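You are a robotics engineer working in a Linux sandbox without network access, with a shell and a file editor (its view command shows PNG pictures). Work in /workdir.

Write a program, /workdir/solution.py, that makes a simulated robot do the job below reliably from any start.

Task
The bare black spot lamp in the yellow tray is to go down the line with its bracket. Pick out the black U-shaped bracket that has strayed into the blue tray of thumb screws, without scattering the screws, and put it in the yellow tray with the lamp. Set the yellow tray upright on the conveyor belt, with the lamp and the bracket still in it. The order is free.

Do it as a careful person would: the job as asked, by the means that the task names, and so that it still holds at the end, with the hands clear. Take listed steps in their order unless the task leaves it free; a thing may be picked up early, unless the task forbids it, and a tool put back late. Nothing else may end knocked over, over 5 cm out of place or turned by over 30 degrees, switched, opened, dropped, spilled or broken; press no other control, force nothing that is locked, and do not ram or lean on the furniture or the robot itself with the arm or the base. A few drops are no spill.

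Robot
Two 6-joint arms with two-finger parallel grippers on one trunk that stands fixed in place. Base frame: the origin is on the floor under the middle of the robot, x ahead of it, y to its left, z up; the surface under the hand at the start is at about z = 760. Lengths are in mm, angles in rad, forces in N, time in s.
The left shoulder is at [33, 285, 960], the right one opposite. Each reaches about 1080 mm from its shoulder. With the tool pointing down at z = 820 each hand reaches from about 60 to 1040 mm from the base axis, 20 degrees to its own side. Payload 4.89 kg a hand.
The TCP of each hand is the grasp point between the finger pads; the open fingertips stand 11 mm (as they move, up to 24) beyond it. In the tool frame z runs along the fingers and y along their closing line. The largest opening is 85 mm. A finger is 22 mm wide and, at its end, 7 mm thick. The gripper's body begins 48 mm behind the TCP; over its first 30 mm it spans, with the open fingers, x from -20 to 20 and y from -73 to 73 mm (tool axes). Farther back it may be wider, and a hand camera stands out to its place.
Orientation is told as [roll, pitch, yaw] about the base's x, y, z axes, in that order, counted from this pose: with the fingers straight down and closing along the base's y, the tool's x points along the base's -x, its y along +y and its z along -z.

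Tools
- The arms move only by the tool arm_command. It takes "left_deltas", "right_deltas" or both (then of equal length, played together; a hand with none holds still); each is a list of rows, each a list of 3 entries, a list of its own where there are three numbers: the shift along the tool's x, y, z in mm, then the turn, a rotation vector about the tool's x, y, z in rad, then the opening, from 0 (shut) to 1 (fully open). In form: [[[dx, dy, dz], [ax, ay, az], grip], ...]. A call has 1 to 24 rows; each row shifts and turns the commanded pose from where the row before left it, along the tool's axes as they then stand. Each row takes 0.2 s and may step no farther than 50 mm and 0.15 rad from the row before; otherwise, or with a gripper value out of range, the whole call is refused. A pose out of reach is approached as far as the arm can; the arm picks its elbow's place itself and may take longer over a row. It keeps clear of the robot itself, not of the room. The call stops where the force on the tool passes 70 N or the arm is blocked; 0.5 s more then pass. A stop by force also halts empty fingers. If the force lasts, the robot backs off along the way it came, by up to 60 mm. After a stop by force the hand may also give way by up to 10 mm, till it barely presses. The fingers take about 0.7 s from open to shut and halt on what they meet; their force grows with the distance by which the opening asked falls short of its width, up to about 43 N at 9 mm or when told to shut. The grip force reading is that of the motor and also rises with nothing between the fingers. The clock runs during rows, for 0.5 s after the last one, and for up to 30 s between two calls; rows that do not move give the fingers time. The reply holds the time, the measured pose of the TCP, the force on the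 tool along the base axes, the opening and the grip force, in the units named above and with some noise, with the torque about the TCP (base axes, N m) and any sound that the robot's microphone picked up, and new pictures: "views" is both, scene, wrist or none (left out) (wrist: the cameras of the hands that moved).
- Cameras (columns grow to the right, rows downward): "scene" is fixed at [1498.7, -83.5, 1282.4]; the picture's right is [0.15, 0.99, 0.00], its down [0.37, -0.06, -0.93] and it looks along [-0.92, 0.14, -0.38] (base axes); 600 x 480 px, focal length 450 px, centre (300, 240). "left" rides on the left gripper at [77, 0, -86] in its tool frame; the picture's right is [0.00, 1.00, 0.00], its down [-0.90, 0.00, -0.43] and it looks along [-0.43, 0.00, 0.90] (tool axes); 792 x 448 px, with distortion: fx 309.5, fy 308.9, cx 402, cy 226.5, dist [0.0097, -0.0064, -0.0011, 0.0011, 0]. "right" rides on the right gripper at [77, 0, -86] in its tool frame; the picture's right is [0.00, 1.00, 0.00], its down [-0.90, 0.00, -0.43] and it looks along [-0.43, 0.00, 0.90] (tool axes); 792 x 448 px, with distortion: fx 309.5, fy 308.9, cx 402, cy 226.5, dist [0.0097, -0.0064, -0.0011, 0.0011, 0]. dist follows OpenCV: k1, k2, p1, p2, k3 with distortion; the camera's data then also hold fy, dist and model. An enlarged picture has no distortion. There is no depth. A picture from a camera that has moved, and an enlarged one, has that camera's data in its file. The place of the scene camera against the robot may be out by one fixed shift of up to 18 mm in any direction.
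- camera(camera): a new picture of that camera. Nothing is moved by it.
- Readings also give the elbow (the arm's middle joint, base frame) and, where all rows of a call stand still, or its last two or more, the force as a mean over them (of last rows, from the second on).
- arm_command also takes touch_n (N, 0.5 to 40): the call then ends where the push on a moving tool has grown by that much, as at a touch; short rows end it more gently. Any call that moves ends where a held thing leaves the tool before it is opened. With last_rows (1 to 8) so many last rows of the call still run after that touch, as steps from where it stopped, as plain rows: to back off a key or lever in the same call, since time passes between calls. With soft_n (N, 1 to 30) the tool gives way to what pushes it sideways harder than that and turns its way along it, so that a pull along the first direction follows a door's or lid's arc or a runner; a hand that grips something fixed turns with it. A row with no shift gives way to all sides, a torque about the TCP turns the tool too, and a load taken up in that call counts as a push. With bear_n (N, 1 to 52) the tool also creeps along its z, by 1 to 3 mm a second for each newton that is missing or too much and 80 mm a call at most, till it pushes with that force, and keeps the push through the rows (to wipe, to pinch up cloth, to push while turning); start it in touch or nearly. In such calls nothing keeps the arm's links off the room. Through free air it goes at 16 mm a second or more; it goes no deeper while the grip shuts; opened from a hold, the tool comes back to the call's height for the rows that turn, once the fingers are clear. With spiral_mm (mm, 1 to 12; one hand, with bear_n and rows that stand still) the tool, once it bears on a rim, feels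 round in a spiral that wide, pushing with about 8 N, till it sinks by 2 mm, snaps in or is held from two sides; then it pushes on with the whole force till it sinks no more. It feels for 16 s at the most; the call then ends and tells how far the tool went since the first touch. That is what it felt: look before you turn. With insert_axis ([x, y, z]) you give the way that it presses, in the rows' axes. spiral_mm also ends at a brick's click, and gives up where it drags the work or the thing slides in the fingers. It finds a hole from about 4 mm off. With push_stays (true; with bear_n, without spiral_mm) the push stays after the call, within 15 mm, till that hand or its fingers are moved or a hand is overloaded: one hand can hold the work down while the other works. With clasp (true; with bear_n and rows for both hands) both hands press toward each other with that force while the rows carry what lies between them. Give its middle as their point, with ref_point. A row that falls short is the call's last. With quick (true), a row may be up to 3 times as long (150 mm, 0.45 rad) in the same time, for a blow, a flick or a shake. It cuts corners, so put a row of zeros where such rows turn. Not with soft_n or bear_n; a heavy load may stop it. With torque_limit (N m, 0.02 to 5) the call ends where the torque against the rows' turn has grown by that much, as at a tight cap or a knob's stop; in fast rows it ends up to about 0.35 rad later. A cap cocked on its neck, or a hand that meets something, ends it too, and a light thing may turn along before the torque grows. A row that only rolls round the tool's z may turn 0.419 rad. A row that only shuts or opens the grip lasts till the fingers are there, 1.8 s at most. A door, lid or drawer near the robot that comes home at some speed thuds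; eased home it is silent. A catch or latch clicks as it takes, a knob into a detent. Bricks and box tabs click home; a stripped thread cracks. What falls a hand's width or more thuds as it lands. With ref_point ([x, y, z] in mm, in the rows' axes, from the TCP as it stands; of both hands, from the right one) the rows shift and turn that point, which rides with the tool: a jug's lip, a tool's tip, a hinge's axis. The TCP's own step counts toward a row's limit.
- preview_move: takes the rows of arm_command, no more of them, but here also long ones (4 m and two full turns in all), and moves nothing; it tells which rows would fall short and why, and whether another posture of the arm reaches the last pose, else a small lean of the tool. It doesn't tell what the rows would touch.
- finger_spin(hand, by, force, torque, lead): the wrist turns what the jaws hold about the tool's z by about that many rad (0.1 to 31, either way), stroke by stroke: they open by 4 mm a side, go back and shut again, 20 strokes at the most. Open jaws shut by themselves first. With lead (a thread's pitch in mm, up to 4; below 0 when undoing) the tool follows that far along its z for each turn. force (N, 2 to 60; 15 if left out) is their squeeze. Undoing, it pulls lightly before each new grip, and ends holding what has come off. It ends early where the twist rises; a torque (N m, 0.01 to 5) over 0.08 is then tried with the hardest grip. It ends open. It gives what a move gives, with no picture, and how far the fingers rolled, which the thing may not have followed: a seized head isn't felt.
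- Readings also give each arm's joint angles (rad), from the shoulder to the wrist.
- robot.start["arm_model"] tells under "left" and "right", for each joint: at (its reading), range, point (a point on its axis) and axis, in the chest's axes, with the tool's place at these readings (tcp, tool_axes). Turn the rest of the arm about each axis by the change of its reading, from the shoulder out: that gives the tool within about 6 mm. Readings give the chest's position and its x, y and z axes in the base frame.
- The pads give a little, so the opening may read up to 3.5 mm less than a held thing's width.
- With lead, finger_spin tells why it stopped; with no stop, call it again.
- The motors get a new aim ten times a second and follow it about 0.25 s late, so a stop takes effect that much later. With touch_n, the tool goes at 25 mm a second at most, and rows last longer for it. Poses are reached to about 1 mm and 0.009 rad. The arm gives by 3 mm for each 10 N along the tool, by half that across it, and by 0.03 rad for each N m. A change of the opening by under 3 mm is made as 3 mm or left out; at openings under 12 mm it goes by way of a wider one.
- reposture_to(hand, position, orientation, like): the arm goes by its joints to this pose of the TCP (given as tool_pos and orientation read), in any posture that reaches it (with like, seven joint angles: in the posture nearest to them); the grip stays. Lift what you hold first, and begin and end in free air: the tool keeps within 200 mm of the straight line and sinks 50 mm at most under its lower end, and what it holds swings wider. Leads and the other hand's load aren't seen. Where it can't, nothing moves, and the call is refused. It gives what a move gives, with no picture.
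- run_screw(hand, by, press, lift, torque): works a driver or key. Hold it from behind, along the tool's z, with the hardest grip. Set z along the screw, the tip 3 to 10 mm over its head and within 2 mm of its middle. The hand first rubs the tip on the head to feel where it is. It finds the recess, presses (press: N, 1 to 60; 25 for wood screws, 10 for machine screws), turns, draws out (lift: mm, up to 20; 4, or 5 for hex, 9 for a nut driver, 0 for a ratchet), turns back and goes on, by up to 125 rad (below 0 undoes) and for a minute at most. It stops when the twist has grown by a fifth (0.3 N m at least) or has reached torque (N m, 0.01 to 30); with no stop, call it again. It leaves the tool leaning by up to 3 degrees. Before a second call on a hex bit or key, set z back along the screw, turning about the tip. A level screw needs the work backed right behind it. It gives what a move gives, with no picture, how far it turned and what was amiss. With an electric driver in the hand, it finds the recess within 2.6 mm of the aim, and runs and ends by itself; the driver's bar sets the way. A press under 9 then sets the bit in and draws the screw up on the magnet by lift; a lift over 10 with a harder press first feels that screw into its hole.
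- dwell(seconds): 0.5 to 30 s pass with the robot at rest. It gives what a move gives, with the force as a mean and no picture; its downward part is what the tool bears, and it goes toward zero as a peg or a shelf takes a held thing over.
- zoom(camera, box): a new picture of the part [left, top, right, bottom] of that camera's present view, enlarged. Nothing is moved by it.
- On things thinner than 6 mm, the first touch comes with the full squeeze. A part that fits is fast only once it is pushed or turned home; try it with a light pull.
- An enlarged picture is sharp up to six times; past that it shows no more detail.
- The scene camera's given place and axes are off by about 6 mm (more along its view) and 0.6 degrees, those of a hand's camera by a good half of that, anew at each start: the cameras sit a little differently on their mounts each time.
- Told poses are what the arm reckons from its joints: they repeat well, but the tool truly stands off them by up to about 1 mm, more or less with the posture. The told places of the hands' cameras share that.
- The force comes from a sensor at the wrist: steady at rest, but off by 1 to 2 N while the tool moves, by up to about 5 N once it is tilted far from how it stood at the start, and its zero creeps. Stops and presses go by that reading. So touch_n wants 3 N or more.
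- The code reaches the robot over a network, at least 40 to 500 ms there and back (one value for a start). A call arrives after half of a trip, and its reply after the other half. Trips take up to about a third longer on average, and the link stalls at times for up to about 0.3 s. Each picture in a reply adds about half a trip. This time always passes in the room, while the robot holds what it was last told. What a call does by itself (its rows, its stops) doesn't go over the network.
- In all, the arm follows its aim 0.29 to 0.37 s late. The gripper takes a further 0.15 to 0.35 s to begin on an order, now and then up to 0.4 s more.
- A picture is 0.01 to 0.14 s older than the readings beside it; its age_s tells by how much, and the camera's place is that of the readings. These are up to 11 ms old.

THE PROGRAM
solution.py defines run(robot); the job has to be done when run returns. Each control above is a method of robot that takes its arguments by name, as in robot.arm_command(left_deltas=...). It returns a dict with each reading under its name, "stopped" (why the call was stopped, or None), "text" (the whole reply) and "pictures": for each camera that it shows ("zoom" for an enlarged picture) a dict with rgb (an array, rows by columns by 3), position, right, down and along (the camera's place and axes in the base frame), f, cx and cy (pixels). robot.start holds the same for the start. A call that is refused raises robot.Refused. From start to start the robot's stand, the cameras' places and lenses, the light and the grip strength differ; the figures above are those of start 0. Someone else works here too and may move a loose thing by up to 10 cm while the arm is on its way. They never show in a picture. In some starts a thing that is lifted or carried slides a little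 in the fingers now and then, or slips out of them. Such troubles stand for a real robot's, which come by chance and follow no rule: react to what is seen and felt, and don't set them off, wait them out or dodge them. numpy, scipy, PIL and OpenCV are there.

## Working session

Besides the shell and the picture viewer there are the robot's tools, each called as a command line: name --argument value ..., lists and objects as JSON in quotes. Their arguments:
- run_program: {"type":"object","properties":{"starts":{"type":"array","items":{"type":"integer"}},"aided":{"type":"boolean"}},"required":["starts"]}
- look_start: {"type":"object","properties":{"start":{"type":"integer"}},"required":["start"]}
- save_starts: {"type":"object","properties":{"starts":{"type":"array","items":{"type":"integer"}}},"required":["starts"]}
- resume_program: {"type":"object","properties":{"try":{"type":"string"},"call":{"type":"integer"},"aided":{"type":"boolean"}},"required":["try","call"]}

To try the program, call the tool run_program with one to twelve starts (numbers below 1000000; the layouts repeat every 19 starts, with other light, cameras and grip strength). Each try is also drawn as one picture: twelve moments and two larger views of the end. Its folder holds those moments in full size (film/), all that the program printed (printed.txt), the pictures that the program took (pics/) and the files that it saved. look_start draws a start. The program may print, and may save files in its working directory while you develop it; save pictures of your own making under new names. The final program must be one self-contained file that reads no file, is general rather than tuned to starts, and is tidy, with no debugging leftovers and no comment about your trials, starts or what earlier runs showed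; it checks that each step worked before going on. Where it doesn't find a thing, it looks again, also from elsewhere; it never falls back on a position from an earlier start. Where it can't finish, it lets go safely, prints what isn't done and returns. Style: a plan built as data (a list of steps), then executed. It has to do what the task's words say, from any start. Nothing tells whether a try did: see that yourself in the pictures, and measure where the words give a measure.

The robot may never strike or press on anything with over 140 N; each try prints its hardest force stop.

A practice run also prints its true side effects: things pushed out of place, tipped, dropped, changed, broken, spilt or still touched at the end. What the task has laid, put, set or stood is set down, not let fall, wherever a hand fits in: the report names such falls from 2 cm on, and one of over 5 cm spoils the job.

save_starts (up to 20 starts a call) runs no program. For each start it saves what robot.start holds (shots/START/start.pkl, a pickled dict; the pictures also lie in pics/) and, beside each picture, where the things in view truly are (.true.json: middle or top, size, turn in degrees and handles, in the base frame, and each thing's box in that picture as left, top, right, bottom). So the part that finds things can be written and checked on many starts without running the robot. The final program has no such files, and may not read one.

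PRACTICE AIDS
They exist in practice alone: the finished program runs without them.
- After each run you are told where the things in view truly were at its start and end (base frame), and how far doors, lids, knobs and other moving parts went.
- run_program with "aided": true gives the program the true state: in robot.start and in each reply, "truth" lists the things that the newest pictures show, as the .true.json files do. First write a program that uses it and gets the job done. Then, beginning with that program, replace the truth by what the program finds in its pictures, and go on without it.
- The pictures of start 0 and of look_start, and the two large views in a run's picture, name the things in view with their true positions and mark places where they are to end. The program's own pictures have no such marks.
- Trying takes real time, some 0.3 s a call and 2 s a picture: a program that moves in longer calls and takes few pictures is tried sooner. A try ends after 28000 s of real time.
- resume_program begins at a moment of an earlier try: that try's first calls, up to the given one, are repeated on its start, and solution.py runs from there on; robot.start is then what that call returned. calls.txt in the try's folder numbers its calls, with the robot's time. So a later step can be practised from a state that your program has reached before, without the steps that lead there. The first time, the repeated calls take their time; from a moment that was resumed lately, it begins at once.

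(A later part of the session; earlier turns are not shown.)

```bash
cd /workdir && md5sum solution.py && wc -l solution.py && python3 -c "import ast;ast.parse(open('solution.py').read());print('parses')" && grep -nE "open\(|pickle|truth|imwrite|\.save\(|sabot|debug" solution.py; ls runs | tail -15; ls runs/018_start209; for d in runs/018_start2*; do echo "$d: $(tr '\n' '|' < $d/printed.txt | cut -c1-300)"; done
```

```text
1a14ab1ff92d96f31b8538ec890df34d  solution.py
1136 solution.py
parses
017_start1009
017_start2006
017_start3002
018_start201
018_start202
018_start203
018_start204
018_start205
018_start206
018_start207
018_start208
018_start209
018_start210
018_start211
018_start212
calls.txt
film
film.png
pics
printed.txt
solution.py
runs/018_start201: Done: the yellow tray stands on the belt with the lamp and the bracket in it.|
runs/018_start202: Done: the yellow tray stands on the belt with the lamp and the bracket in it.|
runs/018_start203: Done: the yellow tray stands on the belt with the lamp and the bracket in it.|
runs/018_start204: Done: the yellow tray stands on the belt with the lamp and the bracket in it.|
runs/018_start205: Done: the yellow tray stands on the belt with the lamp and the bracket in it.|
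runs/018_start206: Done: the yellow tray stands on the belt with the lamp and the bracket in it.|
runs/018_start207: Done: the yellow tray stands on the belt with the lamp and the bracket in it.|
runs/018_start208: Done: the yellow tray stands on the belt with the lamp and the bracket in it.|
runs/018_start209: Done: the yellow tray stands on the belt with the lamp and the bracket in it.|
runs/018_start210: Done: the yellow tray stands on the belt with the lamp and the bracket in it.|
runs/018_start211: Done: the yellow tray stands on the belt with the lamp and the bracket in it.|
runs/018_start212: Done: the yellow tray stands on the belt with the lamp and the bracket in it.|
```

View /workdir/runs/018_start209/film.png

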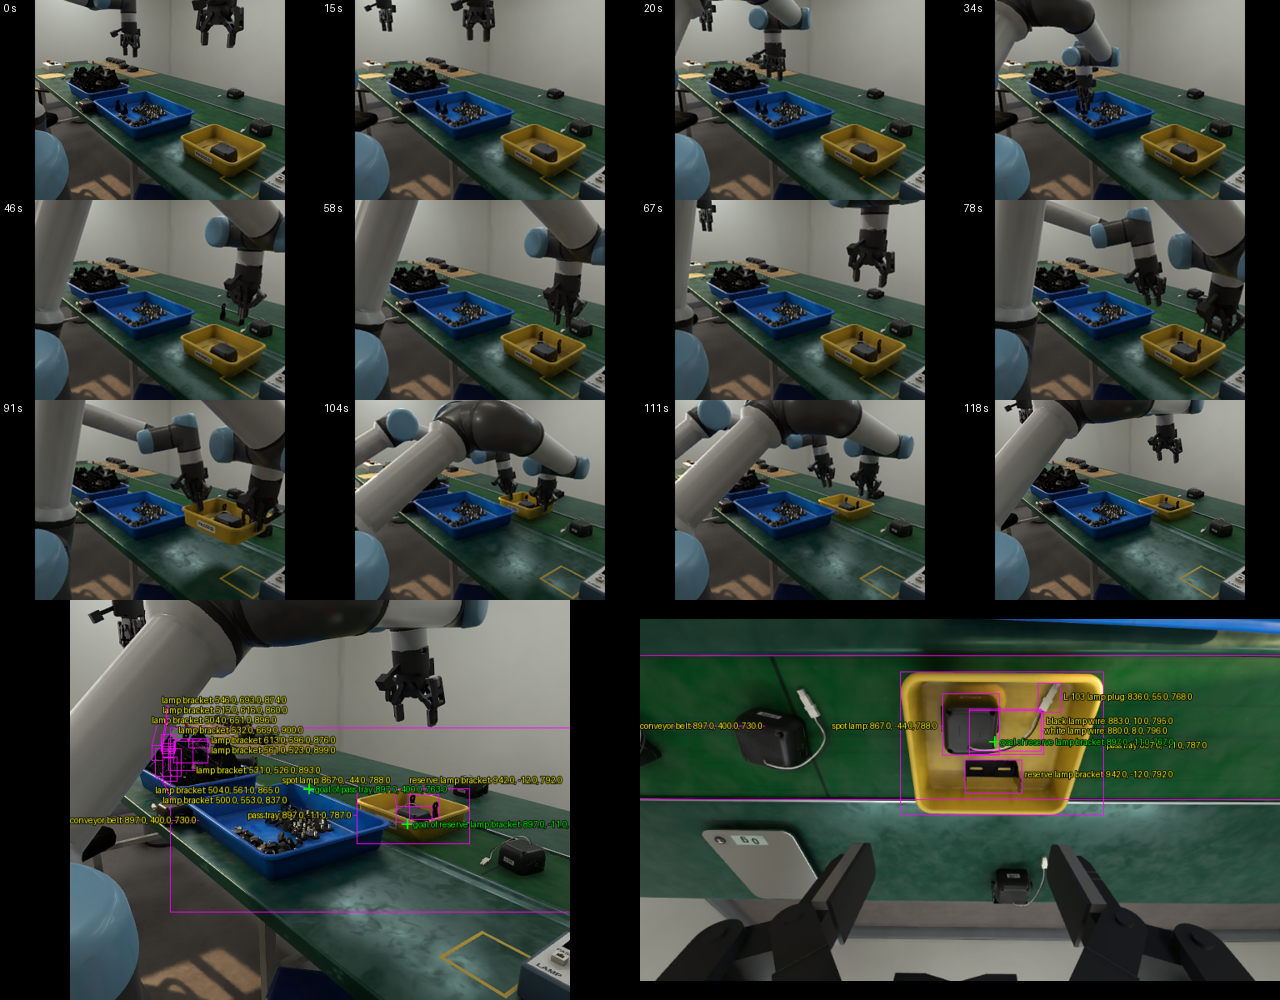

